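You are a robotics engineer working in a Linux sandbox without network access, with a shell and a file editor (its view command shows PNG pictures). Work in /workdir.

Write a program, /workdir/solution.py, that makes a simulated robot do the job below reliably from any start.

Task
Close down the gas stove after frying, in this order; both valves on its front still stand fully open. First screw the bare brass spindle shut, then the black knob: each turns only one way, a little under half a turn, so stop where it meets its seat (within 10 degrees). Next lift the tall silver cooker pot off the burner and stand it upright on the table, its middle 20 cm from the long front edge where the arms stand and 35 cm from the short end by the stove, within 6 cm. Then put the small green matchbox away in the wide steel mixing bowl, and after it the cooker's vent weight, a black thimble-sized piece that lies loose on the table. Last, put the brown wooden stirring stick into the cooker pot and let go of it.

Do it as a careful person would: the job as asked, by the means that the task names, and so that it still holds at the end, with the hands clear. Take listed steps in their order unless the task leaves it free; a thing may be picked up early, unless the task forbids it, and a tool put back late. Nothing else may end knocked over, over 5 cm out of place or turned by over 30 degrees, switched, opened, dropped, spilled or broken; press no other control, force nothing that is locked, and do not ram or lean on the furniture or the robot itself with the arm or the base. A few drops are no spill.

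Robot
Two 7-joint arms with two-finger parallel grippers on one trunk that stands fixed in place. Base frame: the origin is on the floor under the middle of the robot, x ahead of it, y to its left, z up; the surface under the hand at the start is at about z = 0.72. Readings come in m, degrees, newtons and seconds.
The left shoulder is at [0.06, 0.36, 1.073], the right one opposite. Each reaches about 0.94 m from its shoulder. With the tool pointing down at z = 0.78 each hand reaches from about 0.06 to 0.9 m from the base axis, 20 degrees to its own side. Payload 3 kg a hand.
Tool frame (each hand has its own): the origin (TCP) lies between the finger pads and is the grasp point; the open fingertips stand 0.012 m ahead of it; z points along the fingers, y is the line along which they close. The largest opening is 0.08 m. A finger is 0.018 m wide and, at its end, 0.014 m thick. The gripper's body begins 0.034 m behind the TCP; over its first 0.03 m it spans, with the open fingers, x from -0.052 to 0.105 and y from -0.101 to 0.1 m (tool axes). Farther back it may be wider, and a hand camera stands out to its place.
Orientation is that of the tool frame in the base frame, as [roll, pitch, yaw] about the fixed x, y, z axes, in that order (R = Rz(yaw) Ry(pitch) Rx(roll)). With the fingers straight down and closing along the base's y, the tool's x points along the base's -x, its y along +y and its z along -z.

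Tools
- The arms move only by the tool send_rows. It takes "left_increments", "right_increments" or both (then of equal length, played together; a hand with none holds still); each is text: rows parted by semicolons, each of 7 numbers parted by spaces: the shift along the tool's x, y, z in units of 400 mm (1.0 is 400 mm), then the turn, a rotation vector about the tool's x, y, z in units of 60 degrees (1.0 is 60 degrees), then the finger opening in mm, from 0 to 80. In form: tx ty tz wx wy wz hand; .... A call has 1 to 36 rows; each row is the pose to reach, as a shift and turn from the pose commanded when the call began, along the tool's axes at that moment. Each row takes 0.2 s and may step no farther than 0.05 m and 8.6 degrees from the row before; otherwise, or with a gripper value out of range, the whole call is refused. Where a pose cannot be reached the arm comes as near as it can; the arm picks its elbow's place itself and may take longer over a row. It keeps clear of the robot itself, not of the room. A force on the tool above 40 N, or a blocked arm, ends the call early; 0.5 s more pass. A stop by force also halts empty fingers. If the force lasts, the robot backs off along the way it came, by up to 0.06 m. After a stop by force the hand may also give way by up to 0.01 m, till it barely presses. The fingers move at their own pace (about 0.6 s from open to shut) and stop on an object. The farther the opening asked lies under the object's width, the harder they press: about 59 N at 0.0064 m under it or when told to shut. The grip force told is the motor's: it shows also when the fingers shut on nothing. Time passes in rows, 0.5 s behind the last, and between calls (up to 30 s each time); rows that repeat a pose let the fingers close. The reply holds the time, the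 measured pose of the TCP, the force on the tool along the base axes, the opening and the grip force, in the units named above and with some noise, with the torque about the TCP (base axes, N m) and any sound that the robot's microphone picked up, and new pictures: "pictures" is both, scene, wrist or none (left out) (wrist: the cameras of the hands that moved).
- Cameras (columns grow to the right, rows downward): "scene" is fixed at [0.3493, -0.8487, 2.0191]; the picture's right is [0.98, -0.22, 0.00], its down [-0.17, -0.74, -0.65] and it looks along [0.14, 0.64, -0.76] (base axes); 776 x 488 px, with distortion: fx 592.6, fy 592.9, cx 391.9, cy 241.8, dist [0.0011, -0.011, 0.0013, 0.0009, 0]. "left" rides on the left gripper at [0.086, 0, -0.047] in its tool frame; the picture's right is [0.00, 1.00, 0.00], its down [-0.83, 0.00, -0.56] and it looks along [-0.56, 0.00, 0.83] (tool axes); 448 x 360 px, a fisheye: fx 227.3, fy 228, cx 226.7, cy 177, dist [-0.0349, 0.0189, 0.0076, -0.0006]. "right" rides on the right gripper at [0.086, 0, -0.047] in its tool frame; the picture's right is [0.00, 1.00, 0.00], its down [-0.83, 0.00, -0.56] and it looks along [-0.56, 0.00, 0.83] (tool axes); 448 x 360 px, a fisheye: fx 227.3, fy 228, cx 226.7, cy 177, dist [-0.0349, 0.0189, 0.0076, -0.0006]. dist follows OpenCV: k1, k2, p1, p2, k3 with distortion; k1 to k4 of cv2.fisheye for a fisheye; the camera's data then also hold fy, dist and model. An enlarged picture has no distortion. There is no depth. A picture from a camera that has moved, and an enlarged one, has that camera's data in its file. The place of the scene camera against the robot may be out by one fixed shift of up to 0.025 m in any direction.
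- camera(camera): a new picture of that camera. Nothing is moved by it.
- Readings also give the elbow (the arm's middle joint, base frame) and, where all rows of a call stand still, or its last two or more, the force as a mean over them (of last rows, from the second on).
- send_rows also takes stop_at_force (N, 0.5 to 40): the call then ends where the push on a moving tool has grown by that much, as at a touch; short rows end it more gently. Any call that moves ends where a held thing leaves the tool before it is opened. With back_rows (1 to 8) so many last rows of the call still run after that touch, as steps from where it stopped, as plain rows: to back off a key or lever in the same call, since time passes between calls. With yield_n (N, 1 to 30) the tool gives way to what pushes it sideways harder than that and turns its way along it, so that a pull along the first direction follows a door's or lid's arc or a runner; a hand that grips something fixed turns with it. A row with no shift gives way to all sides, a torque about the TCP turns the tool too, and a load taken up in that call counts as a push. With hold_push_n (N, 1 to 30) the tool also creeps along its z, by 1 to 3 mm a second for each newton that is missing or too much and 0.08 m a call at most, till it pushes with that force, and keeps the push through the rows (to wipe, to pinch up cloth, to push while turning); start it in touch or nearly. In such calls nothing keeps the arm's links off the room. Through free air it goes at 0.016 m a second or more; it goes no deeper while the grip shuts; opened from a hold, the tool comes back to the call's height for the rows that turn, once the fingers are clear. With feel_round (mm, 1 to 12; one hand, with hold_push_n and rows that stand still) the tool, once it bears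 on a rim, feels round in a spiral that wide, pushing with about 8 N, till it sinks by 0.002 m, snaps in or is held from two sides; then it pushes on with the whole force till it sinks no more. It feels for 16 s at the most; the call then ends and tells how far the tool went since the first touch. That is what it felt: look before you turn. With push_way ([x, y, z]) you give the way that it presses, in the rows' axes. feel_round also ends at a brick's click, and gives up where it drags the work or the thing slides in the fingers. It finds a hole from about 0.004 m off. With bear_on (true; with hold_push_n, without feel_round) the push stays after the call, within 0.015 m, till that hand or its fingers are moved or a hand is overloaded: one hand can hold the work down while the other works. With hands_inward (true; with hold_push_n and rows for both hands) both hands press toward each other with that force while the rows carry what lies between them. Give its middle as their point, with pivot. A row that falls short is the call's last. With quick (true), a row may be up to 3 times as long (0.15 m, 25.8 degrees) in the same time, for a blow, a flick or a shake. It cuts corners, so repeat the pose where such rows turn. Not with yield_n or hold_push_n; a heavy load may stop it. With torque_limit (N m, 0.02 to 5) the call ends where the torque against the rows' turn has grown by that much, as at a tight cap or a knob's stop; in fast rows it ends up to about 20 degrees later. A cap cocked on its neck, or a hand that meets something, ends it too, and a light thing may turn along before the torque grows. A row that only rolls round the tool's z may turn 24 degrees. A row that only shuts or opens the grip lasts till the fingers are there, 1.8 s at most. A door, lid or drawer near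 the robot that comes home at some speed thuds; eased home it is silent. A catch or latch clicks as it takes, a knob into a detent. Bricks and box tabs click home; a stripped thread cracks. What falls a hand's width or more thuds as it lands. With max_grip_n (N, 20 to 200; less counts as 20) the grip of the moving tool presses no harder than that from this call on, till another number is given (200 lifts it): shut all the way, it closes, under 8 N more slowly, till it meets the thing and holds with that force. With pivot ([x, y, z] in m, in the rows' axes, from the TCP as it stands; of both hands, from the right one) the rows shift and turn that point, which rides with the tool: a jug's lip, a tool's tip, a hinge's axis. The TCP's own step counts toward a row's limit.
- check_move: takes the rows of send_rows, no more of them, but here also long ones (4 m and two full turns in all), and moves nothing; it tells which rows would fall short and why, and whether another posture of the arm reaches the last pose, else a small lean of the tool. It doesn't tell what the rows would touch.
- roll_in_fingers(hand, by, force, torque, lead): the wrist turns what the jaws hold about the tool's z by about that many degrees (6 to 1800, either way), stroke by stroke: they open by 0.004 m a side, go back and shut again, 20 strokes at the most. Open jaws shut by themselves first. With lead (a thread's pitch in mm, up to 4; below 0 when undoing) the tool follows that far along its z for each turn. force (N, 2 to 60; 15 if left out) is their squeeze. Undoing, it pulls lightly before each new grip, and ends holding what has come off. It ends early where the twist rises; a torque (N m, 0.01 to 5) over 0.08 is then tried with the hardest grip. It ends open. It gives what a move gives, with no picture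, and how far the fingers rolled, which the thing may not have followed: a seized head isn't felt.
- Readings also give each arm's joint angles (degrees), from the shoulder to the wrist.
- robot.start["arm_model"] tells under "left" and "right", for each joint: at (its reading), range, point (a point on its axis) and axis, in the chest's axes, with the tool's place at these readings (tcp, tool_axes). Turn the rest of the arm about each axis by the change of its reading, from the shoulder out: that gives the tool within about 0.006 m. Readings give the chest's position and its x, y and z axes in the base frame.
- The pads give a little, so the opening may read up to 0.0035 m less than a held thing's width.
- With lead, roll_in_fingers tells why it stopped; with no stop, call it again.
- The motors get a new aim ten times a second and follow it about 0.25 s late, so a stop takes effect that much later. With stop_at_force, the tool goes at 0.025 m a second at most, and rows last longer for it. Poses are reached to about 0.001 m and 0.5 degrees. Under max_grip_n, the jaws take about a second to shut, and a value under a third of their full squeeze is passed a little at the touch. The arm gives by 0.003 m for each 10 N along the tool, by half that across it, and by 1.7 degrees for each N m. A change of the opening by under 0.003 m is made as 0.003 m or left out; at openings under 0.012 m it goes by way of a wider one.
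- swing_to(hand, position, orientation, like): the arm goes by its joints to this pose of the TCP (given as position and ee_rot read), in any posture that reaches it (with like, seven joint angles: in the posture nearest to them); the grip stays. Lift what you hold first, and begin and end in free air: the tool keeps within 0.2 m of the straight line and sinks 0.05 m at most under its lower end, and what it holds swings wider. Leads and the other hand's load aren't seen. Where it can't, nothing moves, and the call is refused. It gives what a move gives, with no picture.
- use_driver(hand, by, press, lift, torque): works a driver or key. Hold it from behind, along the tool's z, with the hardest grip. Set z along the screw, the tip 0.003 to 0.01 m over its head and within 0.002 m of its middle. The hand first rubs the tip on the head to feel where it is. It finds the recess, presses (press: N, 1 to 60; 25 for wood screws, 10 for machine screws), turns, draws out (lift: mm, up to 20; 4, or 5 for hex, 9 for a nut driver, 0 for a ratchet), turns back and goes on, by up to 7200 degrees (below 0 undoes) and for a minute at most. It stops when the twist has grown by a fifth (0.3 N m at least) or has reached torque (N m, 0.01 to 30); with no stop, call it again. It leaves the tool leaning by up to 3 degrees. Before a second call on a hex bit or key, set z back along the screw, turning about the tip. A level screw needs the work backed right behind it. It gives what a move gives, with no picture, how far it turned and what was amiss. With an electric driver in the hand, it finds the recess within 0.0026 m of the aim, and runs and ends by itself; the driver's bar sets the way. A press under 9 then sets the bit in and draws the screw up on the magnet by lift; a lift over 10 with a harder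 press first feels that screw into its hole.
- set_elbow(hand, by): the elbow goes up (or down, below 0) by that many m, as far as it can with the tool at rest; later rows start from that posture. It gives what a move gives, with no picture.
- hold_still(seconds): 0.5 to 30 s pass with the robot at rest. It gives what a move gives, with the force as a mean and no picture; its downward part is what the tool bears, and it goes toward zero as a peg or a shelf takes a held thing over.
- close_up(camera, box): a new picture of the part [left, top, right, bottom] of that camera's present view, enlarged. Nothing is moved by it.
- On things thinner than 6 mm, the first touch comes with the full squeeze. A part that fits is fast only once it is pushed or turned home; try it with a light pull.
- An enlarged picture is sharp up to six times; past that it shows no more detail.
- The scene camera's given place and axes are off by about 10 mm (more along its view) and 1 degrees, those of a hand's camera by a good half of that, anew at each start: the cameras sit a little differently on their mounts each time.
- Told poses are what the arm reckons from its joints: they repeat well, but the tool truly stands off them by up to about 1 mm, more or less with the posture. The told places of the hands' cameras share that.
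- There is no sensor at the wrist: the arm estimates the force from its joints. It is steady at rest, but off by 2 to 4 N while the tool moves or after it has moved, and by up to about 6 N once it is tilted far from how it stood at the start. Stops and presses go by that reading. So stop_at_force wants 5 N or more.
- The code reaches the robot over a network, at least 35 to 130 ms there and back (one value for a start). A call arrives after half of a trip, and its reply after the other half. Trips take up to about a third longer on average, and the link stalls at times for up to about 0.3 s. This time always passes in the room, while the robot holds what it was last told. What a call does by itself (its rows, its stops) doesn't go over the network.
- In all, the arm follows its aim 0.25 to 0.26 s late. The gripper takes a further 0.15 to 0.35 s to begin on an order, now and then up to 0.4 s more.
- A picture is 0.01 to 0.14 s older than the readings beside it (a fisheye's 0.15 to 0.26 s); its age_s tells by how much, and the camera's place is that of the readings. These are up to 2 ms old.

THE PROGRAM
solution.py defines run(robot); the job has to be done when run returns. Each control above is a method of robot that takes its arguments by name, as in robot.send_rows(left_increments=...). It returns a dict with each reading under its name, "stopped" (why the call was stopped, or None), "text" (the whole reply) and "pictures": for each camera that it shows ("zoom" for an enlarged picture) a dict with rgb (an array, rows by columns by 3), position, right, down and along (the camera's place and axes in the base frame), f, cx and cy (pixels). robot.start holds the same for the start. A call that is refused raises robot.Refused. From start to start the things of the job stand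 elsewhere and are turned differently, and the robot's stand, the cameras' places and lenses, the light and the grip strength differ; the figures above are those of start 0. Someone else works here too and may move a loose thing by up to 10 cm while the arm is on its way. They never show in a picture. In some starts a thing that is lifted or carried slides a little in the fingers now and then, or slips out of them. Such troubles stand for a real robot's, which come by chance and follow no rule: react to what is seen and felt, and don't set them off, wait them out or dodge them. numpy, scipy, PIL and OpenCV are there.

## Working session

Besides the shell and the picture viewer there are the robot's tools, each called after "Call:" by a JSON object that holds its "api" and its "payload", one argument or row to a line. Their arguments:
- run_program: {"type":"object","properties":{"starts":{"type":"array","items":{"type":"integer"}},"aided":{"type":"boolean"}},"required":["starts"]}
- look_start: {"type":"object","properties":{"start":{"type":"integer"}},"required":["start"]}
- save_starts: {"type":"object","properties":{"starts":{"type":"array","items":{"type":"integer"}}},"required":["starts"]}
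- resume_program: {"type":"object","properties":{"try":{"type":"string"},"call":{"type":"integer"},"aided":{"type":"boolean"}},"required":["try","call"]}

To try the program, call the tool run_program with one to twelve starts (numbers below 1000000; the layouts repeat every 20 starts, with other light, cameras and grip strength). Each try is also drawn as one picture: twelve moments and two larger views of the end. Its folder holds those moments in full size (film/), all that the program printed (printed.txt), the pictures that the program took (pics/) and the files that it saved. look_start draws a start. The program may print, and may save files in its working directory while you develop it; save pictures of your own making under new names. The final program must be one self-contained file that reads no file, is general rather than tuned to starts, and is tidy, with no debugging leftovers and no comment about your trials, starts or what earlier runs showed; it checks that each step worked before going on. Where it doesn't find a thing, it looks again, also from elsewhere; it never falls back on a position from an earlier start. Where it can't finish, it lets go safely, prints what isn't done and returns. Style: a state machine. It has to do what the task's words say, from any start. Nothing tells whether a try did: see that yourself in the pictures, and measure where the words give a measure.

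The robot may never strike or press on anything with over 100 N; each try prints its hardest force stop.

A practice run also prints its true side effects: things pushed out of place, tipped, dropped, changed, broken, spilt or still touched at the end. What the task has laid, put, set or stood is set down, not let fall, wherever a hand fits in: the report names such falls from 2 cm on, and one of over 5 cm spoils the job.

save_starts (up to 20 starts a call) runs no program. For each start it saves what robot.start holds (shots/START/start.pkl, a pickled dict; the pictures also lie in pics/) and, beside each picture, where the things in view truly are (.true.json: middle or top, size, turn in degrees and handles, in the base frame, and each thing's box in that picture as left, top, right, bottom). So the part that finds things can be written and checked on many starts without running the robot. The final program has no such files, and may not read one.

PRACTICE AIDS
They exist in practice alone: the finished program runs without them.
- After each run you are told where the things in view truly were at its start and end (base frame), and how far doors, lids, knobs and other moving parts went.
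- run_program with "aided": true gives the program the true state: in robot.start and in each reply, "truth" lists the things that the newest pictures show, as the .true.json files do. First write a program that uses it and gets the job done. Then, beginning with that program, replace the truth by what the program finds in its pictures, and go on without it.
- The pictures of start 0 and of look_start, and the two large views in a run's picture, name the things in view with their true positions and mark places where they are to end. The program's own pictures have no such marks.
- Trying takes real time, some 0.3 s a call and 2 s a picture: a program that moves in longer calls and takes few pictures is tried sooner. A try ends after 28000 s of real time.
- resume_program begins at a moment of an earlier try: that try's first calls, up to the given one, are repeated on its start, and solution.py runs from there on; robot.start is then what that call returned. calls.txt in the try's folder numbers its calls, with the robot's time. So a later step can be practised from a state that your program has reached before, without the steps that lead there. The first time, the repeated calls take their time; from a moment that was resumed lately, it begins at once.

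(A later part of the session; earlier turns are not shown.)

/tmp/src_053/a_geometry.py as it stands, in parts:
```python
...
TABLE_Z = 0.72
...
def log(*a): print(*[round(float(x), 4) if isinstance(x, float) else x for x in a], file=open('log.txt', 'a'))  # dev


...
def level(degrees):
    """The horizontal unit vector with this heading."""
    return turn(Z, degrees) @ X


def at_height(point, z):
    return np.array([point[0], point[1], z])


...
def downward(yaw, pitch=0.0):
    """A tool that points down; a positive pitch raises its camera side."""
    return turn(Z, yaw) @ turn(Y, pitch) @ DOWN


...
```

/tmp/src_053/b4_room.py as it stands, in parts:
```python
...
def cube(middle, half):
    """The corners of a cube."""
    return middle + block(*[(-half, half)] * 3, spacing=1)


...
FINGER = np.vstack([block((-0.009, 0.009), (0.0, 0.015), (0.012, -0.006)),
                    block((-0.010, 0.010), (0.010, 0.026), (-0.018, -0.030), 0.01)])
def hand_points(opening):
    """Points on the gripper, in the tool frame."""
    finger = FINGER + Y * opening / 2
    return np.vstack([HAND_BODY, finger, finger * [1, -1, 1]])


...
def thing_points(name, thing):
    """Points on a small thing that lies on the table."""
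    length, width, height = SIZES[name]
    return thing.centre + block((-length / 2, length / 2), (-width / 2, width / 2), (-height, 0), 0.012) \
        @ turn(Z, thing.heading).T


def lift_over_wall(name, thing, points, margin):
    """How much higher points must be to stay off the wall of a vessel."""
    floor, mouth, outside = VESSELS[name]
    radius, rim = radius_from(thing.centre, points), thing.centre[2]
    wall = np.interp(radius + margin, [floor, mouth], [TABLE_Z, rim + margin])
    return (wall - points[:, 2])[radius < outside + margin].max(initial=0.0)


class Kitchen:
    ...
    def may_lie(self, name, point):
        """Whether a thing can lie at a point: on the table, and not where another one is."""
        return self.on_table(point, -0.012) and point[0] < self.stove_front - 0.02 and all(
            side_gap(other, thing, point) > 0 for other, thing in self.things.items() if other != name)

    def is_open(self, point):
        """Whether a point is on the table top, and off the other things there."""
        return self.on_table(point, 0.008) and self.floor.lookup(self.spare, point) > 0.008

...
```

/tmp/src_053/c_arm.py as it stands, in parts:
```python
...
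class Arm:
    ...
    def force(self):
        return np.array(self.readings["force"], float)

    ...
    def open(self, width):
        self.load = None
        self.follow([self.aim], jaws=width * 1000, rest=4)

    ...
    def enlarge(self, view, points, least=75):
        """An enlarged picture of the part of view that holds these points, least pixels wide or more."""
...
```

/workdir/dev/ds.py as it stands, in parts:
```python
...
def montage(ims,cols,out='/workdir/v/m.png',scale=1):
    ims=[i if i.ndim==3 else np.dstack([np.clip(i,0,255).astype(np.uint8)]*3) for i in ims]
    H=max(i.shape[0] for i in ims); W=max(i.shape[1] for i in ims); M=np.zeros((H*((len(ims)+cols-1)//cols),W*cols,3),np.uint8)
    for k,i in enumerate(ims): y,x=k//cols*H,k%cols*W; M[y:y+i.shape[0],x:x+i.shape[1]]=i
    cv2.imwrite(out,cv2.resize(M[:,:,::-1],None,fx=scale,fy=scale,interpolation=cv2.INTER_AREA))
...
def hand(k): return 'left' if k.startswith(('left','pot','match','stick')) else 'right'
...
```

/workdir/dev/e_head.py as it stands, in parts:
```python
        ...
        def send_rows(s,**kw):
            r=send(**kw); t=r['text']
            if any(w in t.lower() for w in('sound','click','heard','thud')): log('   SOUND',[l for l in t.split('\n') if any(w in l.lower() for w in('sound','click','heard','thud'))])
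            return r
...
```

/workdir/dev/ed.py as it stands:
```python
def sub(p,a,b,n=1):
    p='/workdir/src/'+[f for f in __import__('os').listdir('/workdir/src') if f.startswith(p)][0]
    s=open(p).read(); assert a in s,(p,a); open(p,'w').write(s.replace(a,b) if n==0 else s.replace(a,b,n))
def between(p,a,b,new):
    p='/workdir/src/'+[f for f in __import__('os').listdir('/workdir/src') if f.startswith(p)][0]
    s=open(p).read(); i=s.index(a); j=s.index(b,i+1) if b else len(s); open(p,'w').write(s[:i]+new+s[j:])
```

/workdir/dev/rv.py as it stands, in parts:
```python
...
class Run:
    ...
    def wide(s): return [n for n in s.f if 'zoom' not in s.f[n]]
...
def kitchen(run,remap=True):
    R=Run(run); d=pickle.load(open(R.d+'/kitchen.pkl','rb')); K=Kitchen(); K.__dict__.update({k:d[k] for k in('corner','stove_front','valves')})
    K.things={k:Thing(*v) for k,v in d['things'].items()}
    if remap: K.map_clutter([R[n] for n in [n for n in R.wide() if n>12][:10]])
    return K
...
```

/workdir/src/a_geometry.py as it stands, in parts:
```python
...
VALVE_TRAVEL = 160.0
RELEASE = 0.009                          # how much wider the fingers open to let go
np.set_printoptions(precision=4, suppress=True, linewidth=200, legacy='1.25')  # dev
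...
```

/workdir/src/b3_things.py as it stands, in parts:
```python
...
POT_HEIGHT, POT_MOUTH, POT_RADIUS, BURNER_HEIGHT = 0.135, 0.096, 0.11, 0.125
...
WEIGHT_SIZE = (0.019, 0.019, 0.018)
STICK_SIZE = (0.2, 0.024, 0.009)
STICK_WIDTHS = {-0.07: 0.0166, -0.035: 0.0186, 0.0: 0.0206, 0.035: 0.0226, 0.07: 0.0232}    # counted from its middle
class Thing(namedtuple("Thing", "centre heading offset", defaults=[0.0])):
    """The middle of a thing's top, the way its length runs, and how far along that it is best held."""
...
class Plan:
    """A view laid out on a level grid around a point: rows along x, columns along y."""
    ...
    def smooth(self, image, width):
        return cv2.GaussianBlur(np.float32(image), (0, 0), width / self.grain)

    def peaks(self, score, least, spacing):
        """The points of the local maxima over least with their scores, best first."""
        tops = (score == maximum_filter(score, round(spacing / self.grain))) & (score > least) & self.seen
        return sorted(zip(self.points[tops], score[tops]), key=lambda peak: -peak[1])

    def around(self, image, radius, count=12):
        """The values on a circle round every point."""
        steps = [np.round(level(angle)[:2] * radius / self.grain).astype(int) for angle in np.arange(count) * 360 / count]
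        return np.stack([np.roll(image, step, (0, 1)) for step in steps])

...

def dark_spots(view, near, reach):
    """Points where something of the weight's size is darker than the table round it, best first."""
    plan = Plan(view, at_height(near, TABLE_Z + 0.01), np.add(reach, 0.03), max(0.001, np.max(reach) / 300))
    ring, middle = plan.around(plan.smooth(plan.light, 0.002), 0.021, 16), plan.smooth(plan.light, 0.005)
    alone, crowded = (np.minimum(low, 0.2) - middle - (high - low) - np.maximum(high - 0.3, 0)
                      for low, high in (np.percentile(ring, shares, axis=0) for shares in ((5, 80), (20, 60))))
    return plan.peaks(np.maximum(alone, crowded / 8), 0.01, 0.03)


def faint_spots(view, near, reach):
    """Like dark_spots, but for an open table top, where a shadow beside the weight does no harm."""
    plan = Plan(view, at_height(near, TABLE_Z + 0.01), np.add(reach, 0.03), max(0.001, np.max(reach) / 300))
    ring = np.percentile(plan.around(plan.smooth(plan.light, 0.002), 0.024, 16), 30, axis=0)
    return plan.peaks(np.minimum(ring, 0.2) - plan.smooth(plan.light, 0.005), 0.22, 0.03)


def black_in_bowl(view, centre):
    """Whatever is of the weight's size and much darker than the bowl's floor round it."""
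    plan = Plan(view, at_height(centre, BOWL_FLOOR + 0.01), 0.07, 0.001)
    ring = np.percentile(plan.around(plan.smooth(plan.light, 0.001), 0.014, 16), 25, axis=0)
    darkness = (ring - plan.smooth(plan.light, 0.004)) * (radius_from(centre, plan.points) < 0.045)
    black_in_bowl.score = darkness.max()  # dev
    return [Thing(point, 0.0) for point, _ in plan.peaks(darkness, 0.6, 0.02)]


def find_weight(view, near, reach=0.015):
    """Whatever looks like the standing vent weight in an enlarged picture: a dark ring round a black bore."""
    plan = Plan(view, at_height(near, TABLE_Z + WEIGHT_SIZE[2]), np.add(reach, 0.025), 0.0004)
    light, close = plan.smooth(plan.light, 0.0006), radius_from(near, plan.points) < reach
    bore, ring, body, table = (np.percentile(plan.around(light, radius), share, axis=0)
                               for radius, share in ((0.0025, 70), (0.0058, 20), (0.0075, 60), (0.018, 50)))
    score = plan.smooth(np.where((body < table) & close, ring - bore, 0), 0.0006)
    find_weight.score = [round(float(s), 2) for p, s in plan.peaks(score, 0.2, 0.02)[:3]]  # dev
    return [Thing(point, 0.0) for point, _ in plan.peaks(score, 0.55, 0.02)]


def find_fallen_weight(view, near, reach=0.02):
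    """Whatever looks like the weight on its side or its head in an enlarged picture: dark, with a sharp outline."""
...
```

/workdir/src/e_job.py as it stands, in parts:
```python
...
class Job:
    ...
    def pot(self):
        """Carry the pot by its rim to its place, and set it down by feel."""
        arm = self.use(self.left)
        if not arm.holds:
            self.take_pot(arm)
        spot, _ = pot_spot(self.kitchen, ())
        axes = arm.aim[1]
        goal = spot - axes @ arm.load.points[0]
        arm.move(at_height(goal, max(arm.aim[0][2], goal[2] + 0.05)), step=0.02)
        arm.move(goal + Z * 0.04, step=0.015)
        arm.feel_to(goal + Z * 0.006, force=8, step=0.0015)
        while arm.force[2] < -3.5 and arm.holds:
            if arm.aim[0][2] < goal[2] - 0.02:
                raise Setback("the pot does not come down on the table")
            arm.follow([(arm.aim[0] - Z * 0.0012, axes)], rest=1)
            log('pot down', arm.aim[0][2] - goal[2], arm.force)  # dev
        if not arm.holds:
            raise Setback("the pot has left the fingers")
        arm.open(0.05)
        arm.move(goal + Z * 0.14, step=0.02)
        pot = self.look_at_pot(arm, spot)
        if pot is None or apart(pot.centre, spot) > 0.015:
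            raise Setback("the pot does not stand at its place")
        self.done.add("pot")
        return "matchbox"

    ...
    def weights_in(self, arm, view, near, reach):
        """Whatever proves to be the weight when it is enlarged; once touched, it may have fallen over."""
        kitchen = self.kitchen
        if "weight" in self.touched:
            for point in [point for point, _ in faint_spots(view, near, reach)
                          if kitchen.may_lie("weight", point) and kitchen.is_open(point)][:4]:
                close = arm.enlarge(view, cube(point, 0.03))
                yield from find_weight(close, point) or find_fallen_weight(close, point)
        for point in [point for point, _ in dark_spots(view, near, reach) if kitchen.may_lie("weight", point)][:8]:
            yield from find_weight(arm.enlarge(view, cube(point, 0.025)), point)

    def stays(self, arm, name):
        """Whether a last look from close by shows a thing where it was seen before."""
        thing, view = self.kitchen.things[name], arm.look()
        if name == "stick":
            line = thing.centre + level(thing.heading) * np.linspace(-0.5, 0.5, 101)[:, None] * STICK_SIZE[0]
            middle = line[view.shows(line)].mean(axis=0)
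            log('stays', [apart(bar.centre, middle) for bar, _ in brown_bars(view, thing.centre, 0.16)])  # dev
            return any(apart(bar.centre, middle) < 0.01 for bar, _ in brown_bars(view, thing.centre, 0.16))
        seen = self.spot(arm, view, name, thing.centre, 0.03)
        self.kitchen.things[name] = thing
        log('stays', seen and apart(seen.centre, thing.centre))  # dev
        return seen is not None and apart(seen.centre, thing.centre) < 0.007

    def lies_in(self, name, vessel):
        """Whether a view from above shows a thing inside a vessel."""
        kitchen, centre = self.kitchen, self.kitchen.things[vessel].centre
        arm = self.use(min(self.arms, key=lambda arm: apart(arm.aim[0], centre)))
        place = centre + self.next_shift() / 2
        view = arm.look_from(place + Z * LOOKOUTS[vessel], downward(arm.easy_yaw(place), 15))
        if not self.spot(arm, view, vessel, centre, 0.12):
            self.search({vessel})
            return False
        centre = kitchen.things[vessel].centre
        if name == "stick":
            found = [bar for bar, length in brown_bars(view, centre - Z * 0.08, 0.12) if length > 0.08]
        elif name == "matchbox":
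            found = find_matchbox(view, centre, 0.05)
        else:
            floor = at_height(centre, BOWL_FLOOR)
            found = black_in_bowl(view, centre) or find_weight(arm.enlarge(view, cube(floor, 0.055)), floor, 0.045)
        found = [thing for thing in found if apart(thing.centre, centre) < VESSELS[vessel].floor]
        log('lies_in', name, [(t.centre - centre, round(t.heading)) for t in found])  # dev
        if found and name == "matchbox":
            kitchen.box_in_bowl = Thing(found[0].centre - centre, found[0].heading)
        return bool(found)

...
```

```bash
cd /workdir; f(){ grep -v -e '  cm ' -e '^park' -e 'pot down' -e '  push' -e '  press' "$1" | cut -c1-190; }; f runs/053_start206/log.txt | grep -n -e weight -e STATE -e SETB | head -50; echo; f runs/053_start217/log.txt | sed -n '/STATE make_room/,/STATE matchbox/p' | head -90
```

```text
1:STATE calibrate
2:STATE survey
7:spot left weight None []
8:spot right weight None []
9:spot left weight None []
10:spot right weight None []
11:spot left weight (array([ 0.4   , -0.2806,  0.738 ]), 0) [1.53]
12:STATE spindle
23:STATE knob
31:STATE make_room
34:spot right weight None []
36:spot left weight (array([ 0.62  , -0.0612,  0.738 ]), 0) [0.64]
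37:  handy weight [ 0.62   -0.0612  0.738 ] 0 []
39:spot left weight None []
40:spot right weight None []
41:spot left weight (array([ 0.5792, -0.0818,  0.738 ]), 0) [0.6]
42:SETBACK make_room no hand gets at the weight
43:STATE make_room
46:spot left weight None []
47:spot right weight None []
48:spot left weight (array([ 0.5776, -0.0828,  0.738 ]), 0) [0.58]
49:  handy weight [ 0.5776 -0.0828  0.738 ] 0 [7.44]
50:grasp weight left [ 0.5776 -0.0828  0.7364] [(7.19, 'l', True), (7.47, 'l', False), (7.53, 'l', False)] -30 -21
51:spot left weight None []
52:spot left weight None []
53:spot right weight None []
54:spot left weight None []
55:spot right weight None []
56:spot left weight None []
57:spot right weight None []
58:SETBACK make_room not found: weight
59:STATE make_room
62:spot right weight (array([ 0.3976, -0.283 ,  0.738 ]), 0) [0.6]
64:STATE pot
68:STATE matchbox
76:STATE matchbox
82:STATE matchbox
87:STATE weight
88:grasp weight left [ 0.3976 -0.283   0.734 ] [(1.0, 'l', True), (1.22, 'l', False), (1.24, 'l', False)] 180 0
89:spot left weight (array([ 0.398 , -0.2814,  0.738 ]), 0) [1.32, 0.27]
90:spot left weight (array([ 0.399 , -0.2818,  0.738 ]), 0) [1.22]
95:STATE weight
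96:place weight [ 0.2755 -0.2149  0.752 ] [2.0] -60 0
101:STATE weight
103:lies_in weight [(array([ 0.018, -0.023, -0.048]), 0)]
104:STATE stick
112:STATE stick
116:STATE stick
119:STATE review

STATE make_room
spot right bowl (array([ 0.4309, -0.1147,  0.782 ]), 0) [0.69, 0.25, 0.19]
spot right stick (array([0.3656, 0.2228, 0.726 ]), -33) 
spot right weight (array([ 0.4396, -0.2144,  0.738 ]), 0) [0.77]
grasp stick right [0.4245 0.1851 0.734 ] [(0.01, 'r', True), (0.51, 'l', False), (0.95, 'r', False)] 147 0
spot right stick (array([0.37  , 0.2261, 0.726 ]), -32) 
grasp stick right [0.4291 0.1886 0.734 ] [(0.01, 'r', True), (0.51, 'l', False), (0.95, 'r', False)] 148 0
spot right stick (array([0.3699, 0.2251, 0.726 ]), -32) 
stays [0.0009744279937837621]
down 0.0015 [-0.2 -1.  -0.9]
touch 0.004 -0.9 3.7 0.7323
shut 0.0232 0.0232 [-0.4 -0.7 -0.4]
stop right stopped in row 5 (right hand): the held thing left the tool; the commanded pose is now the measured one [0.4275 0.1883 0.774 ] [-0.6  2.4  0.1] 0.0168
SETBACK make_room the right arm was stopped (stopped in row 5 (right hand): the held thing left the tool; the commanded pose is now the measured one)
STATE make_room
spot right bowl (array([ 0.4246, -0.1147,  0.782 ]), 0) [0.76, 0.24, 0.23]
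spot right stick (array([0.3639, 0.2209, 0.726 ]), -32) 
spot right weight None []
spot left weight (array([ 0.6672, -0.0128,  0.738 ]), 0) [0.72]
grasp stick right [0.423  0.1834 0.734 ] [(0.01, 'r', True), (0.51, 'l', False), (0.95, 'r', False)] 148 0
spot right stick (array([0.3692, 0.2231, 0.726 ]), -32) 
grasp stick right [0.4284 0.1857 0.734 ] [(0.01, 'r', True), (0.51, 'l', False), (0.95, 'r', False)] 148 0
spot right stick (array([0.3689, 0.2217, 0.726 ]), -32) 
stays [0.0008193982417738489]
down 0.0008 [-0.7  0.8 -0.7]
touch 0.004 -0.7 4.0 0.7321
shut 0.0232 0.0232 [-0.5  0.1 -0.8]
stop right stopped in row 5 (right hand): the held thing left the tool; the commanded pose is now the measured one [0.4292 0.1837 0.7732] [ 0.2  1.  -0.3] 0.0183
SETBACK make_room the right arm was stopped (stopped in row 5 (right hand): the held thing left the tool; the commanded pose is now the measured one)
STATE make_room
spot right bowl (array([ 0.4288, -0.1147,  0.782 ]), 0) [0.73, 0.3, 0.23]
spot right stick (array([0.3776, 0.2185, 0.726 ]), -39) 
spot right weight (array([ 0.4396, -0.2148,  0.738 ]), 0) [0.69]
grasp stick right [0.432  0.1744 0.734 ] [(0.01, 'r', True), (0.5, 'l', False), (0.81, 'r', False)] 141 0
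spot right stick (array([0.3805, 0.2215, 0.726 ]), -39) 
grasp stick right [0.4346 0.177  0.734 ] [(0.01, 'r', True), (0.5, 'l', False), (0.78, 'r', False)] 141 0
spot right stick (array([0.3801, 0.2208, 0.726 ]), -39) 
stays [0.0014402509828284264]
down 0.0006 [0.3 0.6 1.1]
touch 0.004 1.1 5.4 0.7323
shut 0.0 0.0232 [0.7 1.4 1.4]
SETBACK make_room the fingers have not closed on the stick where they should
STATE make_room
spot right bowl (array([ 0.4225, -0.1126,  0.782 ]), 0) [0.73, 0.3, 0.2]
spot right stick None 
spot right weight None []
spot left stick (array([0.4021, 0.2832, 0.726 ]), -25) 
spot left weight None []
spot right weight None []
spot left weight None []
spot right weight None []
SWUNG [-12.7, -15.6, -36.8, 115.8, -9.6, 77.3, -46.1] [ 0.3496 -0.7598  1.18  ]
spot left weight (array([ 0.4406, -0.217 ,  0.738 ]), 0) [1.3]
grasp stick right [0.4655 0.2536 0.734 ] [(0.48, 'r', True), (0.5, 'l', False), (0.97, 'l', False)] 155 0
short right [0.4025 0.283  0.949 ] [-2.1 -0.9 -3.1] 0.7 [49.2, 40.5, 17.5, 79.3, -13.4, 62.5, -86.1]
spot right stick (array([0.4033, 0.286 , 0.726 ]), -25) 
grasp stick left [0.4667 0.2564 0.734 ] [(0.5, 'l', True), (0.53, 'r', False), (0.97, 'l', False)] -25 0
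spot left stick (array([0.4022, 0.2821, 0.726 ]), -26) 
grasp stick right [0.4654 0.2519 0.734 ] [(0.46, 'r', True), (0.5, 'l', False), (0.97, 'l', False)] 154 0
spot right stick (array([0.4044, 0.2878, 0.726 ]), -25) 
stays [0.0015423478493701674]
down 0.0014 [-0.2  1.5  0.3]
touch 0.003 0.3 4.4 0.7322
shut 0.0232 0.0232 [-0.6  1.5  0.2]
film 0
  handy stick [ 0.398  -0.412   0.7201] 90 [0.05]
aside stick [ 0.3984 -0.4809  0.7362] 90
short right [ 0.3984 -0.4809  0.7662] [-0.8  1.6 -4.3] 0.5 [-10.1, 17.8, -3.8, 159.3, 23.2, 3.4, -126.6]
spot right stick (array([ 0.3958, -0.414 ,  0.726 ]), -90) 
STATE pot
pot Thing(centre=array([0.8804, 0.3013, 0.98  ]), heading=0.0, offset=0.0) [0.79, 0.31, 0.24]
pot up [  2.8   1.1 -10.3] 0.0049
stop left stopped in row 21 (left hand): the force on the tool changed by as much as was asked; the commanded pose now lies on the row's line, as far along as the tool got [0.3282 0.1274 0.8
pot Thing(centre=array([0.364, 0.125, 0.855]), heading=0.0, offset=0.0) [0.89, 0.23, 0.18]
SETBACK pot the pot does not stand at its place
STATE pot
pot Thing(centre=array([0.363, 0.126, 0.855]), heading=0.0, offset=0.0) [0.82, 0.2, 0.18]
pot up [ 1.1  0.7 -8.9] 0.0046
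pot Thing(centre=array([0.421, 0.122, 0.855]), heading=0.0, offset=0.0) [0.8, 0.22, 0.18]
STATE matchbox
```

```bash
cd /workdir; sed -n '/STATE pot/,/STATE matchbox/p' runs/053_start217/log.txt | cut -c1-260 | grep -v '^park' | head -50; cat runs/053_start217/printed.txt | cut -c1-200 | head -20; grep -n "camera\|close" runs/053_start217/calls.txt | tail -3 | cut -c1-200; grep -h "^pot Thing" runs/053*/log.txt | awk '{print $2,$3,$4}' | tr '\n' ' ' | sed 's/Thing(centre=array//g'
```

```text
STATE pot
pot Thing(centre=array([0.8804, 0.3013, 0.98  ]), heading=0.0, offset=0.0) [0.79, 0.31, 0.24]
pot up [  2.8   1.1 -10.3] 0.0049
stop left stopped in row 21 (left hand): the force on the tool changed by as much as was asked; the commanded pose now lies on the row's line, as far along as the tool got [0.3282 0.1274 0.8455] [ 1.7  0.8 -7.8] 0.0052
pot down 0.0133 [ 1.2  0.5 -3.3]
pot Thing(centre=array([0.364, 0.125, 0.855]), heading=0.0, offset=0.0) [0.89, 0.23, 0.18]
SETBACK pot the pot does not stand at its place
STATE pot
pot Thing(centre=array([0.363, 0.126, 0.855]), heading=0.0, offset=0.0) [0.82, 0.2, 0.18]
pot up [ 1.1  0.7 -8.9] 0.0046
pot down 0.0048 [ 1.2  0.6 -6.7]
pot down 0.0036 [ 1.2  0.  -6.6]
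pot down 0.0024 [ 1.3  0.8 -5.3]
pot down 0.0012 [ 1.9  0.1 -4.9]
pot down 0.0 [ 1.4 -0.4 -4.4]
pot down -0.0012 [ 1.2 -1.4 -2.4]
pot Thing(centre=array([0.421, 0.122, 0.855]), heading=0.0, offset=0.0) [0.8, 0.22, 0.18]
STATE matchbox
make_room: the right arm was stopped (stopped in row 5 (right hand): the held thing left the tool; the commanded pose is now the measured one)
make_room: the right arm was stopped (stopped in row 5 (right hand): the held thing left the tool; the commanded pose is now the measured one)
make_room: the fingers have not closed on the stick where they should
pot: the pot does not stand at its place
511:511 763.3 s camera
515:515 771.2 s camera
522:522 789.1 s camera
([0.8297, 0.2517, 0.98 ([0.376, 0.071, 0.855]), ([0.8289, 0.2996, 0.98 ([0.373, 0.117, 0.855]), ([0.8287, 0.2527, 0.98 ([0.373, 0.066, 0.855]), ([0.829 , 0.3016, ([0.37 , 0.123, ([0.8278, 0.3019, 0.98 ([0.371, 0.124, 0.855]), ([0.8769, 0.3019, 0.98 ([0.423, 0.123, 0.855]), ([0.8793, 0.3014, 0.98 ([0.424, 0.124, 0.855]), ([0.8793, 0.2526, 0.98 ([0.419, 0.072, 0.855]), ([0.8297, 0.1984, 0.98 ([0.372, 0.022, 0.855]), ([0.8804, 0.3013, 0.98 ([0.364, 0.125, 0.855]), ([0.363, 0.126, 0.855]), ([0.421, 0.122, 0.855]), ([0.8804, 0.2518, 0.98 ([0.421, 0.075, 0.855]), 
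```

```bash
cd /workdir; ls runs/053_start217/film; grep -n "" runs/053_start217/calls.txt | sed -n '370,425p' | cut -c1-150 | awk '{print $1,$2,$4,$5,$6,$7,$8}' | tr '\n' ';' | cut -c1-3000; ls runs/053_start217/pics | grep png | grep -v zoom | tail -22 | tr '\n' ' '
```

```text
00_0s.png
01_26s.png
02_67s.png
03_96s.png
04_140s.png
05_175s.png
06_247s.png
07_311s.png
08_438s.png
09_547s.png
10_716s.png
11_794s.png
370:370 584.0 send_rows    ;371:371 585.0 send_rows    ;372:372 590.1 send_rows    ;373:373 591.1 send_rows    ;374:374 592.1 send_rows    ;375:375 593.0 send_rows    ;376:376 594.0 send_rows    ;377:377 594.9 send_rows    ;378:378 595.9 send_rows    ;379:379 598.5 send_rows    ;380:380 600.6 send_rows    ;381:381 604.8 send_rows    ;382:382 604.8 camera    ;383:383 605.0 check_move    ;384:384 607.6 send_rows    ;385:385 608.5 send_rows    ;386:386 608.6 camera    ;387:387 608.8 check_move    ;388:388 610.0 send_rows    ;389:389 610.9 send_rows    ;390:390 611.0 camera    ;391:391 611.9 send_rows    ;392:392 616.6 send_rows    ;393:393 616.6 camera    ;394:394 620.4 send_rows    ;395:395 623.8 send_rows    ;396:396 625.3 send_rows    ;397:397 625.4 camera    ;398:398 625.7 check_move    ;399:399 633.4 send_rows    ;400:400 634.2 send_rows    ;401:401 634.9 send_rows    ;402:402 635.0 camera    ;403:403 637.7 send_rows    ;404:404 639.4 send_rows    ;405:405 639.4 camera    ;406:406 643.2 send_rows    ;407:407 645.2 send_rows    ;408:408 647.1 send_rows    ;409:409 649.9 send_rows    ;410:410 649.9 camera    ;411:411 655.4 send_rows    ;412:412 655.5 check_move    ;413:413 660.0 send_rows    ;414:414 661.0 send_rows    ;415:415 661.0 camera    ;416:416 661.2 close_up    ;417:417 661.2 close_up    ;418:418 661.4 close_up    ;419:419 662.1 send_rows    ;420:420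 666.9 send_rows    ;421:421 666.9 camera    ;422:422 667.0 close_up    ;423:423 667.3 check_move    ;424:424 669.0 send_rows    ;425:425 670.0 send_rows    ;
457_left.png 462_right.png 468_right.png 473_right.png 480_right.png 486_right.png 493_right.png 499_right.png 505_right.png 510_right.png 519_right.png 524_right.png 527_right.png 531_right.png 534_right.png 538_right.png 545_right.png 549_right.png 552_right.png 561_right.png 565_right.png 572_right.png 
```

```bash
cd /workdir; grep -n "camera" runs/053_start217/calls.txt | awk '{print $1,$2}' | cut -d: -f2 | tr '\n' ';' | cut -c1-900; echo; cat > /tmp/t.py <<'E'
exec(open('/workdir/dev/rv.py').read())
R=Run('053_start217')
ns=[n for n in R.wide() if 330<n<425 and R.hand[n]=='left']
print([(n,R[n].position.round(2)) for n in ns])
montage([R[n].rgb for n in ns[:6]],3)
E
python3 /tmp/t.py
```

```text
3 5.3;8 11.6;12 16.0;14 17.8;17 25.6;19 27.4;21 29.3;32 37.9;37 46.2;40 56.2;43 66.8;46 76.3;50 87.8;53 90.5;57 93.9;64 106.4;72 120.3;79 132.4;100 154.5;107 166.4;114 178.1;121 188.9;126 201.4;129 204.1;145 227.5;148 230.3;166 257.1;169 259.8;172 264.1;179 271.4;182 272.5;185 279.3;196 301.8;207 310.8;217 322.6;220 324.4;223 330.5;234 353.4;239 360.1;242 361.1;245 368.8;256 392.0;267 401.8;278 412.8;289 423.3;300 433.3;312 448.5;318 461.9;322 472.3;326 482.7;329 488.8;337 501.2;346 519.2;349 527.8;361 564.1;364 568.6;382 604.8;386 608.6;390 611.0;393 616.6;397 625.4;402 635.0;405 639.4;410 649.9;415 661.0;421 666.9;426 670.1;433 676.1;438 679.0;445 685.1;451 688.1;457 694.0;462 697.0;471 711.5;475 716.4;478 719.1;482 722.2;485 724.8;489 728.0;496 740.6;500 744.9;503 750.9;511 763.3;515 771.2;522 789.1;

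[(352, array([0.66, 0.11, 1.19])), (363, array([0.33, 0.32, 0.99])), (392, array([0.7 , 0.32, 1.21])), (405, array([0.26, 0.13, 1.09])), (408, array([0.19, 0.13, 1.09]))]
```

View /workdir/v/m.png

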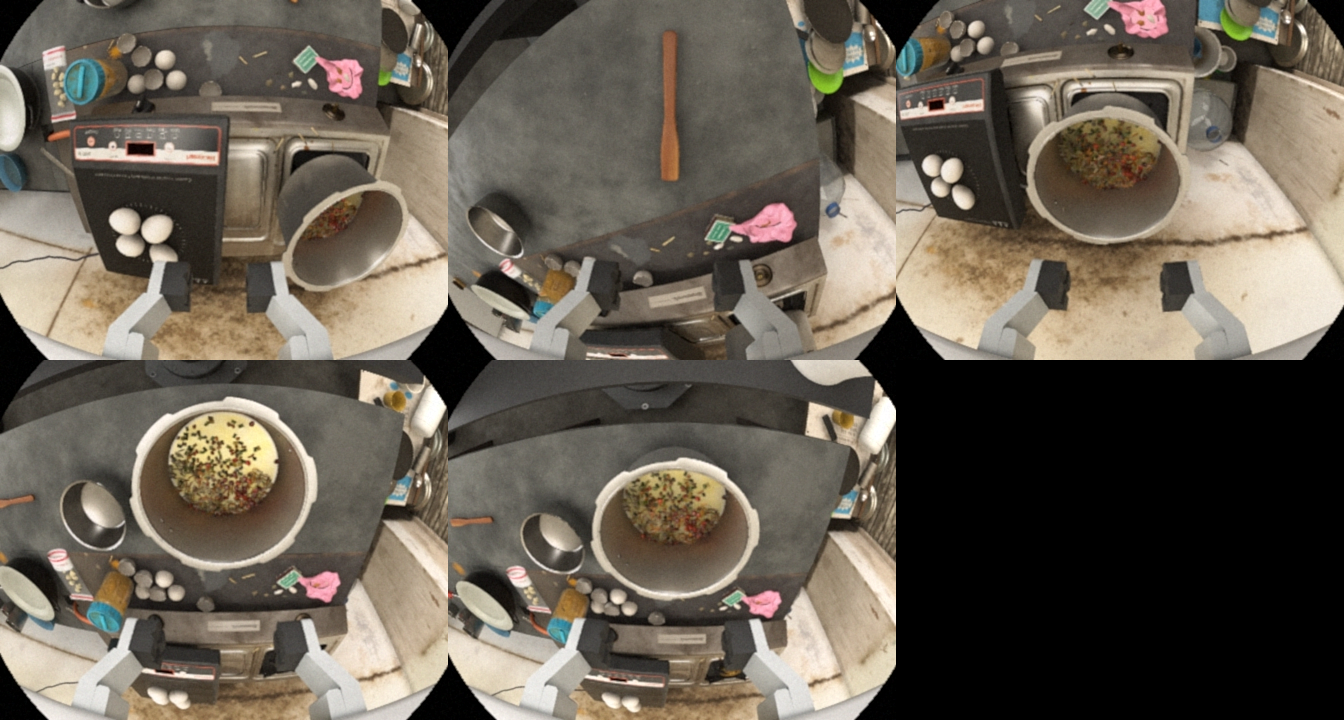

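```bash
cd /workdir; sed -n 349,362p runs/053_start217/calls.txt; cp solution.py /tmp/sol_053.py; cat > solution.py <<'E'
import numpy as np
def run(robot):
    def show(tag):
        r=robot.camera(camera="scene")
        for t in r["truth"]:
            if 'pot' in t['name']: print(tag,t)
    print({k:v for k,v in robot.start.items() if k.startswith('left')})
    show('before')
    r=robot.close_up(camera="scene",box=[250,100,550,350])
    r=robot.send_rows(left_increments=";".join(["0 0 0 0 0 0 50"]*4)); print(r['left_position'],r['left_force'],r['text'][:300])
    show('opened')
    r=robot.close_up(camera="scene",box=[250,100,550,350])
    for k in range(4):
        r=robot.send_rows(left_increments="0 0 -0.04 0 0 0 50;0 0 -0.08 0 0 0 50"); print(r['left_position'],r['left_force'])
        show('up')
E
```

```text
349 527.8 s camera
350 531.9 s send_rows
351 535.6 s send_rows
352 538.8 s send_rows
353 541.3 s send_rows
354 546.9 s send_rows
355 549.5 s send_rows
356 554.1 s send_rows
357 555.1 s send_rows
358 558.0 s send_rows
359 559.9 s send_rows
360 564.1 s send_rows
361 564.1 s camera
362 567.0 s send_rows
```

Call:
{"api": "resume_program", "payload": {
  "try": "053_start217",
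  "call": 357,
  "aided": true
}}

```text
start 217: the program ran to its end; ended at 562 s after 13 calls; force stops 0; side effects: none; picture: runs/054_start217/film.png
truly, at the start (base frame, m): brass gas spindle middle [0.711, 0.322, 0.795], turned to 160.0 degrees (shut 0.0, open 160.0); black gas knob middle [0.711, -0.042, 0.795], turned to 160.0 degrees (shut 0.0, open 160.0); pressure cooker pot middle [0.883, 0.303, 0.913], turned -90.0 degrees; cooking table top [0.585, -0.266, 0.72], turned -90.0 degrees; matchbox middle [0.622, 0.278, 0.727], turned -42.0 degrees; steel mixing bowl middle [0.43, -0.11, 0.751], turned -90.0 degrees; cooker vent weight middle [0.441, -0.215, 0.729], turned 46.0 degrees; wooden stirring stick middle [0.369, 0.226, 0.724], turned 148.0 degrees; power key middle [0.744, -0.097, 0.898], slid to -0.0 (shut 0.0, open 0.002); plus key middle [0.753, -0.057, 0.9], slid to -0.0 (shut 0.0, open 0.002); blue jar lid middle [0.648, -0.139, 0.838], turned -90.0 degrees; egg middle [0.874, -0.052, 0.927], turned 169.0 degrees; minus key middle [0.759, 0.033, 0.9], slid to -0.0 (shut 0.0, open 0.002); egg middle [0.88, 0.002, 0.927], turned 22.0 degrees; egg middle [0.925, -0.056, 0.927], turned -178.0 degrees; induction cooktop middle [0.883, -0.023, 0.872], turned -94.0 degrees
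truly, at the end (base frame, m): brass gas spindle middle [0.711, 0.321, 0.795], turned to 0.0 degrees (shut 0.0, open 160.0); black gas knob middle [0.712, -0.043, 0.795], turned to 0.0 degrees (shut 0.0, open 160.0); pressure cooker pot middle [0.389, 0.128, 0.788], turned -91.0 degrees; cooking table top [0.585, -0.266, 0.72], turned -90.0 degrees; matchbox middle [0.622, 0.278, 0.727], turned -42.0 degrees; steel mixing bowl middle [0.43, -0.11, 0.751], turned -90.0 degrees; cooker vent weight middle [0.441, -0.215, 0.729], turned 46.0 degrees; wooden stirring stick middle [0.398, -0.412, 0.724], turned 91.0 degrees; spent match middle [0.619, 0.18, 0.721], turned -67.0 degrees; spent match middle [0.634, 0.148, 0.721], turned 44.0 degrees; eggshell half middle [0.626, -0.011, 0.732], turned 110.0 degrees; eggshell half middle [0.579, -0.091, 0.732], turned -150.0 degrees; matchbox tray middle [0.622, 0.278, 0.726], slid to 0.0 (shut 0.0, open 0.036); eggshell half middle [0.613, -0.057, 0.732], turned 160.0 degrees; dry peel flake middle [0.656, 0.218, 0.721], turned -60.0 degrees; dry peel flake middle [0.657, 0.248, 0.721], turned -10.0 degrees
truly, parts that move: brass gas spindle turns from 0 (shut) to 160 (open) degrees: 160 at the start, -0 to 160 on the way, 0 at the end; black gas knob turns from 0 (shut) to 160 (open) degrees: 160 at the start, -0 to 160 on the way, 0 at the end; power key slides from 0 (shut) to 2 (open) mm: -0 at the start, -0 to -0 on the way, -0 at the end; plus key slides from 0 (shut) to 2 (open) mm: -0 at the start, -0 to -0 on the way, -0 at the end; minus key slides from 0 (shut) to 2 (open) mm: -0 at the start, -0 to -0 on the way, -0 at the end; matchbox tray slides from 0 (shut) to 36 (open) mm: 0 at the start, 0 to 0 on the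 way, 0 at the end
{'left_position': [0.3286, 0.1275, 0.8467], 'left_ee_rot': [178.5, 0.1, 90.1], 'left_force': [1.2, 0.5, -3.3], 'left_torque': [-0.17, -0.01, 0.03], 'left_opening': 0.0052, 'left_gripper_force': 52.9, 'left_joint angles': [4.8, -3.3, 37.8, 164.9, 4.0, 16.6, -51.2], 'left_elbow': [0.1019, 0.3058, 1.3919], "left joints allow a turn about the tool's z of": [150.0, -170.0]}
before {'name': 'pressure cooker pot', 'centre': [0.424, 0.127, 0.79], 'size': [0.22, 0.22, 0.135], 'yaw': -91.0, 'tilt': 2, 'foot_top_z': [0.719, 0.861]}
[0.3283, 0.1275, 0.8458] [1.6, -1.0, -2.1] time_s: 557.8
left_position: [0.3283, 0.1275, 0.8458]
left_ee_rot: [178.3, 0.2, 90.3]
left_force: [1.6, -1.0, -2.1]
left_mean force: [1.25, -0.68, -2.9]
left_torque: [-0.1, 0.03, 0.04]
left_opening: 0.0499
left_gripper_force: 0.0
left_joint angles: [4.7, -3.2, 37.8, 165.1, 3.4, 16.0, -50.5]
left_elb
opened {'name': 'pressure cooker pot', 'centre': [0.411, 0.127, 0.788], 'size': [0.22, 0.22, 0.135], 'yaw': -91.0, 'tilt': 0, 'foot_top_z': [0.72, 0.855]}
[0.3287, 0.1271, 0.8745] [3.3, 0.4, -4.7]
up {'name': 'pressure cooker pot', 'centre': [0.4, 0.127, 0.801], 'size': [0.22, 0.22, 0.135], 'yaw': -91.0, 'tilt': 9, 'foot_top_z': [0.716, 0.886]}
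[0.3291, 0.1279, 0.9085] [2.2, 0.7, -0.1]
up {'name': 'pressure cooker pot', 'centre': [0.389, 0.128, 0.788], 'size': [0.22, 0.22, 0.135], 'yaw': -91.0, 'tilt': 0, 'foot_top_z': [0.72, 0.855]}
[0.3292, 0.1273, 0.9401] [-0.6, -0.1, -0.9]
up {'name': 'pressure cooker pot', 'centre': [0.389, 0.128, 0.788], 'size': [0.22, 0.22, 0.135], 'yaw': -91.0, 'tilt': 0, 'foot_top_z': [0.72, 0.855]}
[0.3296, 0.1275, 0.9724] [1.5, 1.3, 0.4]
up {'name': 'pressure cooker pot', 'centre': [0.389, 0.128, 0.788], 'size': [0.22, 0.22, 0.135], 'yaw': -91.0, 'tilt': 0, 'foot_top_z': [0.72, 0.855]}
```

```bash
cd /workdir; cat > solution.py <<'E'
import numpy as np
def run(robot):
    def show(tag):
        r=robot.camera(camera="scene")
        for t in r["truth"]:
            if 'pot' in t['name']: print(tag,t['centre'],t['tilt'],t['foot_top_z'])
    for k in range(14):
        r=robot.send_rows(left_increments="0 0 0.003 0 0 0 0;0 0 0.003 0 0 0 0"); print(r['left_position'],r['left_force'])
        if r['left_force'][2]>3: break
    show('before')
    r=robot.send_rows(left_increments=";".join(["0 0 0 0 0 0 65"]*4)); print(r['left_position'],r['left_force'])
    show('opened')
    for k in range(3):
        r=robot.send_rows(left_increments="0 0 -0.04 0 0 0 65;0 0 -0.08 0 0 0 65"); print(r['left_position'],r['left_force'])
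        show('up')
E
```

```text
(no output)
```

Call:
{"api": "resume_program", "payload": {
  "try": "053_start217",
  "call": 357,
  "aided": true
}}

```text
start 217: the program ran to its end; ended at 568 s after 16 calls; force stops 0; side effects: none; picture: runs/055_start217/film.png
truly, at the start (base frame, m): brass gas spindle middle [0.711, 0.322, 0.795], turned to 160.0 degrees (shut 0.0, open 160.0); black gas knob middle [0.711, -0.042, 0.795], turned to 160.0 degrees (shut 0.0, open 160.0); pressure cooker pot middle [0.883, 0.303, 0.913], turned -90.0 degrees; cooking table top [0.585, -0.266, 0.72], turned -90.0 degrees; matchbox middle [0.622, 0.278, 0.727], turned -42.0 degrees; steel mixing bowl middle [0.43, -0.11, 0.751], turned -90.0 degrees; cooker vent weight middle [0.441, -0.215, 0.729], turned 46.0 degrees; wooden stirring stick middle [0.369, 0.226, 0.724], turned 148.0 degrees; power key middle [0.744, -0.097, 0.898], slid to -0.0 (shut 0.0, open 0.002); plus key middle [0.753, -0.057, 0.9], slid to -0.0 (shut 0.0, open 0.002); blue jar lid middle [0.648, -0.139, 0.838], turned -90.0 degrees; egg middle [0.874, -0.052, 0.927], turned 169.0 degrees; minus key middle [0.759, 0.033, 0.9], slid to -0.0 (shut 0.0, open 0.002); egg middle [0.88, 0.002, 0.927], turned 22.0 degrees; egg middle [0.925, -0.056, 0.927], turned -178.0 degrees; induction cooktop middle [0.883, -0.023, 0.872], turned -94.0 degrees
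truly, at the end (base frame, m): brass gas spindle middle [0.711, 0.321, 0.795], turned to 0.0 degrees (shut 0.0, open 160.0); black gas knob middle [0.712, -0.043, 0.795], turned to 0.0 degrees (shut 0.0, open 160.0); pressure cooker pot middle [0.424, 0.127, 0.788], turned -90.0 degrees; cooking table top [0.585, -0.266, 0.72], turned -90.0 degrees; matchbox middle [0.622, 0.278, 0.727], turned -42.0 degrees; steel mixing bowl middle [0.43, -0.11, 0.751], turned -90.0 degrees; cooker vent weight middle [0.441, -0.215, 0.729], turned 46.0 degrees; wooden stirring stick middle [0.398, -0.412, 0.724], turned 91.0 degrees; eggshell half middle [0.626, -0.011, 0.732], turned 110.0 degrees; eggshell half middle [0.579, -0.091, 0.732], turned -150.0 degrees; matchbox tray middle [0.622, 0.278, 0.726], slid to 0.0 (shut 0.0, open 0.036); eggshell half middle [0.613, -0.057, 0.732], turned 160.0 degrees; eggshell half middle [0.673, 0.009, 0.732], turned -40.0 degrees; dry peel flake middle [0.679, 0.201, 0.721], turned -30.0 degrees; spent match middle [0.575, -0.14, 0.721], turned -35.0 degrees; eggshell half middle [0.698, 0.081, 0.732], turned -90.0 degrees
truly, parts that move: brass gas spindle turns from 0 (shut) to 160 (open) degrees: 160 at the start, 0 to 160 on the way, 0 at the end; black gas knob turns from 0 (shut) to 160 (open) degrees: 160 at the start, 0 to 160 on the way, 0 at the end; power key slides from 0 (shut) to 2 (open) mm: -0 at the start, -0 to -0 on the way, -0 at the end; plus key slides from 0 (shut) to 2 (open) mm: -0 at the start, -0 to -0 on the way, -0 at the end; minus key slides from 0 (shut) to 2 (open) mm: -0 at the start, -0 to -0 on the way, -0 at the end; matchbox tray slides from 0 (shut) to 36 (open) mm: 0 at the start, 0 to 0 on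 the way, 0 at the end
[0.3279, 0.1278, 0.8456] [-0.7, 0.1, -1.2]
[0.3276, 0.1278, 0.8449] [-1.2, -0.2, -0.1]
[0.3276, 0.1275, 0.8443] [-2.0, 0.1, -0.3]
[0.3278, 0.1278, 0.8432] [-2.6, -0.8, 0.1]
[0.3276, 0.1277, 0.8425] [-2.9, -0.7, 1.1]
[0.3277, 0.1278, 0.8408] [-2.9, -0.3, 1.8]
[0.3279, 0.1279, 0.8405] [-2.6, 1.0, 5.5]
before [0.425, 0.127, 0.788] 0 [0.72, 0.855]
[0.3275, 0.1284, 0.8418] [0.4, 0.4, 1.3]
opened [0.424, 0.127, 0.788] 0 [0.72, 0.855]
[0.3285, 0.127, 0.8683] [1.3, -0.1, 0.6]
up [0.424, 0.127, 0.788] 0 [0.72, 0.855]
[0.3287, 0.1275, 0.9] [0.7, 0.5, 0.3]
up [0.424, 0.127, 0.788] 0 [0.72, 0.855]
[0.3291, 0.1275, 0.9322] [0.8, -0.6, 0.4]
up [0.424, 0.127, 0.788] 0 [0.72, 0.855]
```

```bash
cd /workdir; cat > /tmp/e.py <<'E'
exec(open('/workdir/dev/ed.py').read())
between('b3','def dark_spots','def black_in_bowl','''def dark_spots(view, near, reach):
    """Points where something of the weight's size is darker than both sides of it, whichever way; best first.

    Those that stand alone score over ALONE, those among bright or coloured things less.
    """
    plan = Plan(view, at_height(near, TABLE_Z + 0.01), np.add(reach, 0.03), max(0.001, np.max(reach) / 300))
    middle = plan.smooth(plan.light, 0.005)
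    ring = plan.around(middle, 0.021, 16)
    darker = np.mean(np.split(np.minimum(ring, 0.2), 2), axis=0).min(axis=0) - middle
    company = np.maximum(ring.max(axis=0) - 0.3, 0) + np.ptp(np.log(plan.smooth(plan.rgb, 0.012)), axis=-1)
    return plan.peaks(np.maximum(darker - company - 0.1, ALONE * np.tanh(darker)), 0.2 * ALONE, 0.03)


''')
sub('b3','STICK_SIZE = ','ALONE = 0.09\nSTICK_SIZE = ')
sub('b3','def find_weight(view, near, reach=0.015):','def find_weight(view, near, least, reach=0.015):')
sub('b3','plan.peaks(score, 0.55, 0.02)','plan.peaks(score, least, 0.02)')
between('e_','''        if "weight" in self.touched:
            for point''','    def stays','''        spots = [(point, score) for point, score in dark_spots(view, near, reach) if kitchen.may_lie("weight", point)]
        for point, score in spots[:8]:
            close = arm.enlarge(view, cube(point, 0.03))
            yield from find_weight(close, point, 0.45 if score > ALONE else 0.9)
            log('   cand', point[:2], round(float(score), 2), find_weight.score)  # dev
            if "weight" in self.touched and score > ALONE and kitchen.is_open(point):
                yield from find_fallen_weight(close, point)

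''')
sub('e_','find_weight(arm.enlarge(view, cube(floor, 0.055)), floor, 0.045)','find_weight(arm.enlarge(view, cube(floor, 0.055)), floor, 0.55, 0.045)')
sub('e_','while arm.force[2] < -3.5 and arm.holds','while arm.force[2] < 3 and arm.holds')
sub('e_','arm.open(0.05)','arm.open(POT_RELEASE)',0)
sub('a_','RELEASE = 0.009 ','POT_RELEASE = 0.065                      # wide enough to clear the lugs on its rim\nRELEASE = 0.009 ')
E
python3 /tmp/e.py; diff <(sed -n '/^def places_in_pot/,/return sorted/p' /tmp/src_050/d_plan.py) <(sed -n '/^def places_in_pot/,/return sorted/p' src/d_plan.py); cat > /tmp/t.py <<'E'
exec(open('/workdir/dev/rv.py').read())
pot=Thing(np.array([.38,.07,.855]),0)
st=Thing(np.array([.4,.3,.726]),0)
for along,gp in ((-.07,0),(.07,0),(-.07,14),(-.035,0),(0,0)):
    ax=downward(0,gp); pos=at_height(st.centre+X*along,TABLE_Z+.001-(FINGER@ax[2]).min())
    pts=(thing_points('stick',st)-pos)@ax; hand=hand_points(.03)
    side = 1 if pts[:, 0].mean() < 0 else -1
    out=[]
    for var in ('old','new',.06,.07,.085):
        for pitch in range(-10,80,1):
            axes=downward(0,side*pitch); held=pts@axes.T; way=level(0)*side
            if var=='new': spot=pot.centre - way * (POT_MOUTH - 0.012 + (held @ way).min())
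            else: spot=pot.centre + way*((0.08 if var=='old' else var) - (held@way).max())
            position=at_height(spot,TABLE_Z+.005-held[:,2].min())
            if held[held[:, 2].argmin()] @ way > 0 and lift_over_wall("pot", pot, position + np.vstack([hand @ axes.T, held]), 0.005) == 0:
                out.append((var,pitch,round(np.ptp(held[:,2]),3),'foot',round(((position+held-pot.centre)@way).max(),3))); break
    print(along,gp,out)
E
python3 /tmp/t.py; grep -h "^place stick" runs/05[03]*/log.txt | awk '{print $NF}' | tr '\n' ' '
```

```text
2c2
<     """Poses that stand the held stick on the pot's floor, as flat as the hand allows, best first."""
---
>     """Poses that stand the held stick on the pot's floor, leaning to its wall as flat as the hand allows, best first."""
10c10
<             way = level(yaw) * side
---
>             way, across = level(yaw) * side, level(yaw + 90)
12,13c12,13
<             foot = pot.centre + way * (0.08 - (held @ way).max()) - np.cross(Z, way) * (held @ np.cross(Z, way)).mean()
<             position = at_height(foot, TABLE_Z + 0.005 - held[:, 2].min())
---
>             spot = pot.centre - way * (POT_MOUTH - 0.012 + (held @ way).min()) - across * (held @ across).mean()
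>             position = at_height(spot, TABLE_Z + 0.005 - held[:, 2].min())
-0.07 0 [('old', 40, 0.135, 'foot', 0.08), ('new', 40, 0.135, 'foot', 0.075), (0.06, 43, 0.143, 'foot', 0.06), (0.07, 41, 0.138, 'foot', 0.07)]
0.07 0 [('old', 40, 0.135, 'foot', 0.08), ('new', 40, 0.135, 'foot', 0.075), (0.06, 43, 0.143, 'foot', 0.06), (0.07, 41, 0.138, 'foot', 0.07)]
-0.07 14 [('old', 60, 0.15, 'foot', 0.08), ('new', 60, 0.15, 'foot', 0.061), (0.06, 60, 0.15, 'foot', 0.06), (0.07, 60, 0.15, 'foot', 0.07)]
-0.035 0 []
0 0 []
40 40 40 42 -40 -40 40 -40 40 -40 40 40 40 40 -40 42 40 
```

```bash
cd /workdir; sed -i 's/for along,gp in .*/for along,gp in ((-.07,0),(-.08,0),(-.07,-7),(-.07,-14),(-.08,-14),(-.07,-21),(-.07,-30)):/; s/for var in (.old.,.new.,.06,.07,.085):/for var in ("old",):/' /tmp/t.py; python3 /tmp/t.py; grep -h -B1 "^shut" runs/05[0-3]*/log.txt | grep -A1 touch | grep shut | awk '{print $3, $2}' | sort | uniq -c;  grep -h -A3 "^place stick" runs/053*/log.txt | grep lowered | cut -c1-60
```

```text
-0.07 0 [('old', 40, 0.135, 'foot', 0.08)]
-0.08 0 [('old', 36, 0.125, 'foot', 0.08)]
-0.07 -7 [('old', 30, 0.128, 'foot', 0.08)]
-0.07 -14 [('old', 22, 0.125, 'foot', 0.08)]
-0.08 -14 [('old', 22, 0.125, 'foot', 0.08)]
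-0.07 -21 [('old', 15, 0.125, 'foot', 0.08)]
-0.07 -30 [('old', 6, 0.125, 'foot', 0.08)]
      1 0.0165 0.0165
      1 0.0165 0.0166
      1 0.0165 0.0167
      1 0.0166 0.0
      1 0.0166 0.0164
      5 0.0166 0.0165
      7 0.0166 0.0166
      9 0.0166 0.0167
      1 0.0166 0.0168
      1 0.0182 0.0185
      1 0.02 0.0205
      1 0.02 0.0206
      1 0.0218 0.0227
      1 0.0232 0.0
      2 0.0232 0.0231
      9 0.0232 0.0232
      1 0.0235 0.0
      1 0.0235 0.019
      3 0.0235 0.0231
      1 0.0235 0.0232
lowered 0.002 [-1.9  0.5  1.9] 0.0165
lowered 0.0006 [ 0.6  1.7 -1.2] 0.0166
lowered 0.0014 [ 1.5 -1.6  0.5] 0.0168
lowered 0.0006 [0.9 1.5 1.9] 0.0232
lowered 0.0004 [-0.1 -0.3  1. ] 0.0165
lowered 0.0023 [1.7 1.3 2.2] 0.0167
lowered 0.0011 [-0.9  0.6 -2. ] 0.0232
lowered 0.0015 [-1.5  1.3 -1.2] 0.0231
lowered 0.0007 [-2.   0.4  3.5] 0.0231
lowered 0.0027 [ 1.  -0.6  0.3] 0.0232
lowered 0.0017 [ 3.6 -1.9  2.8] 0.0232
```

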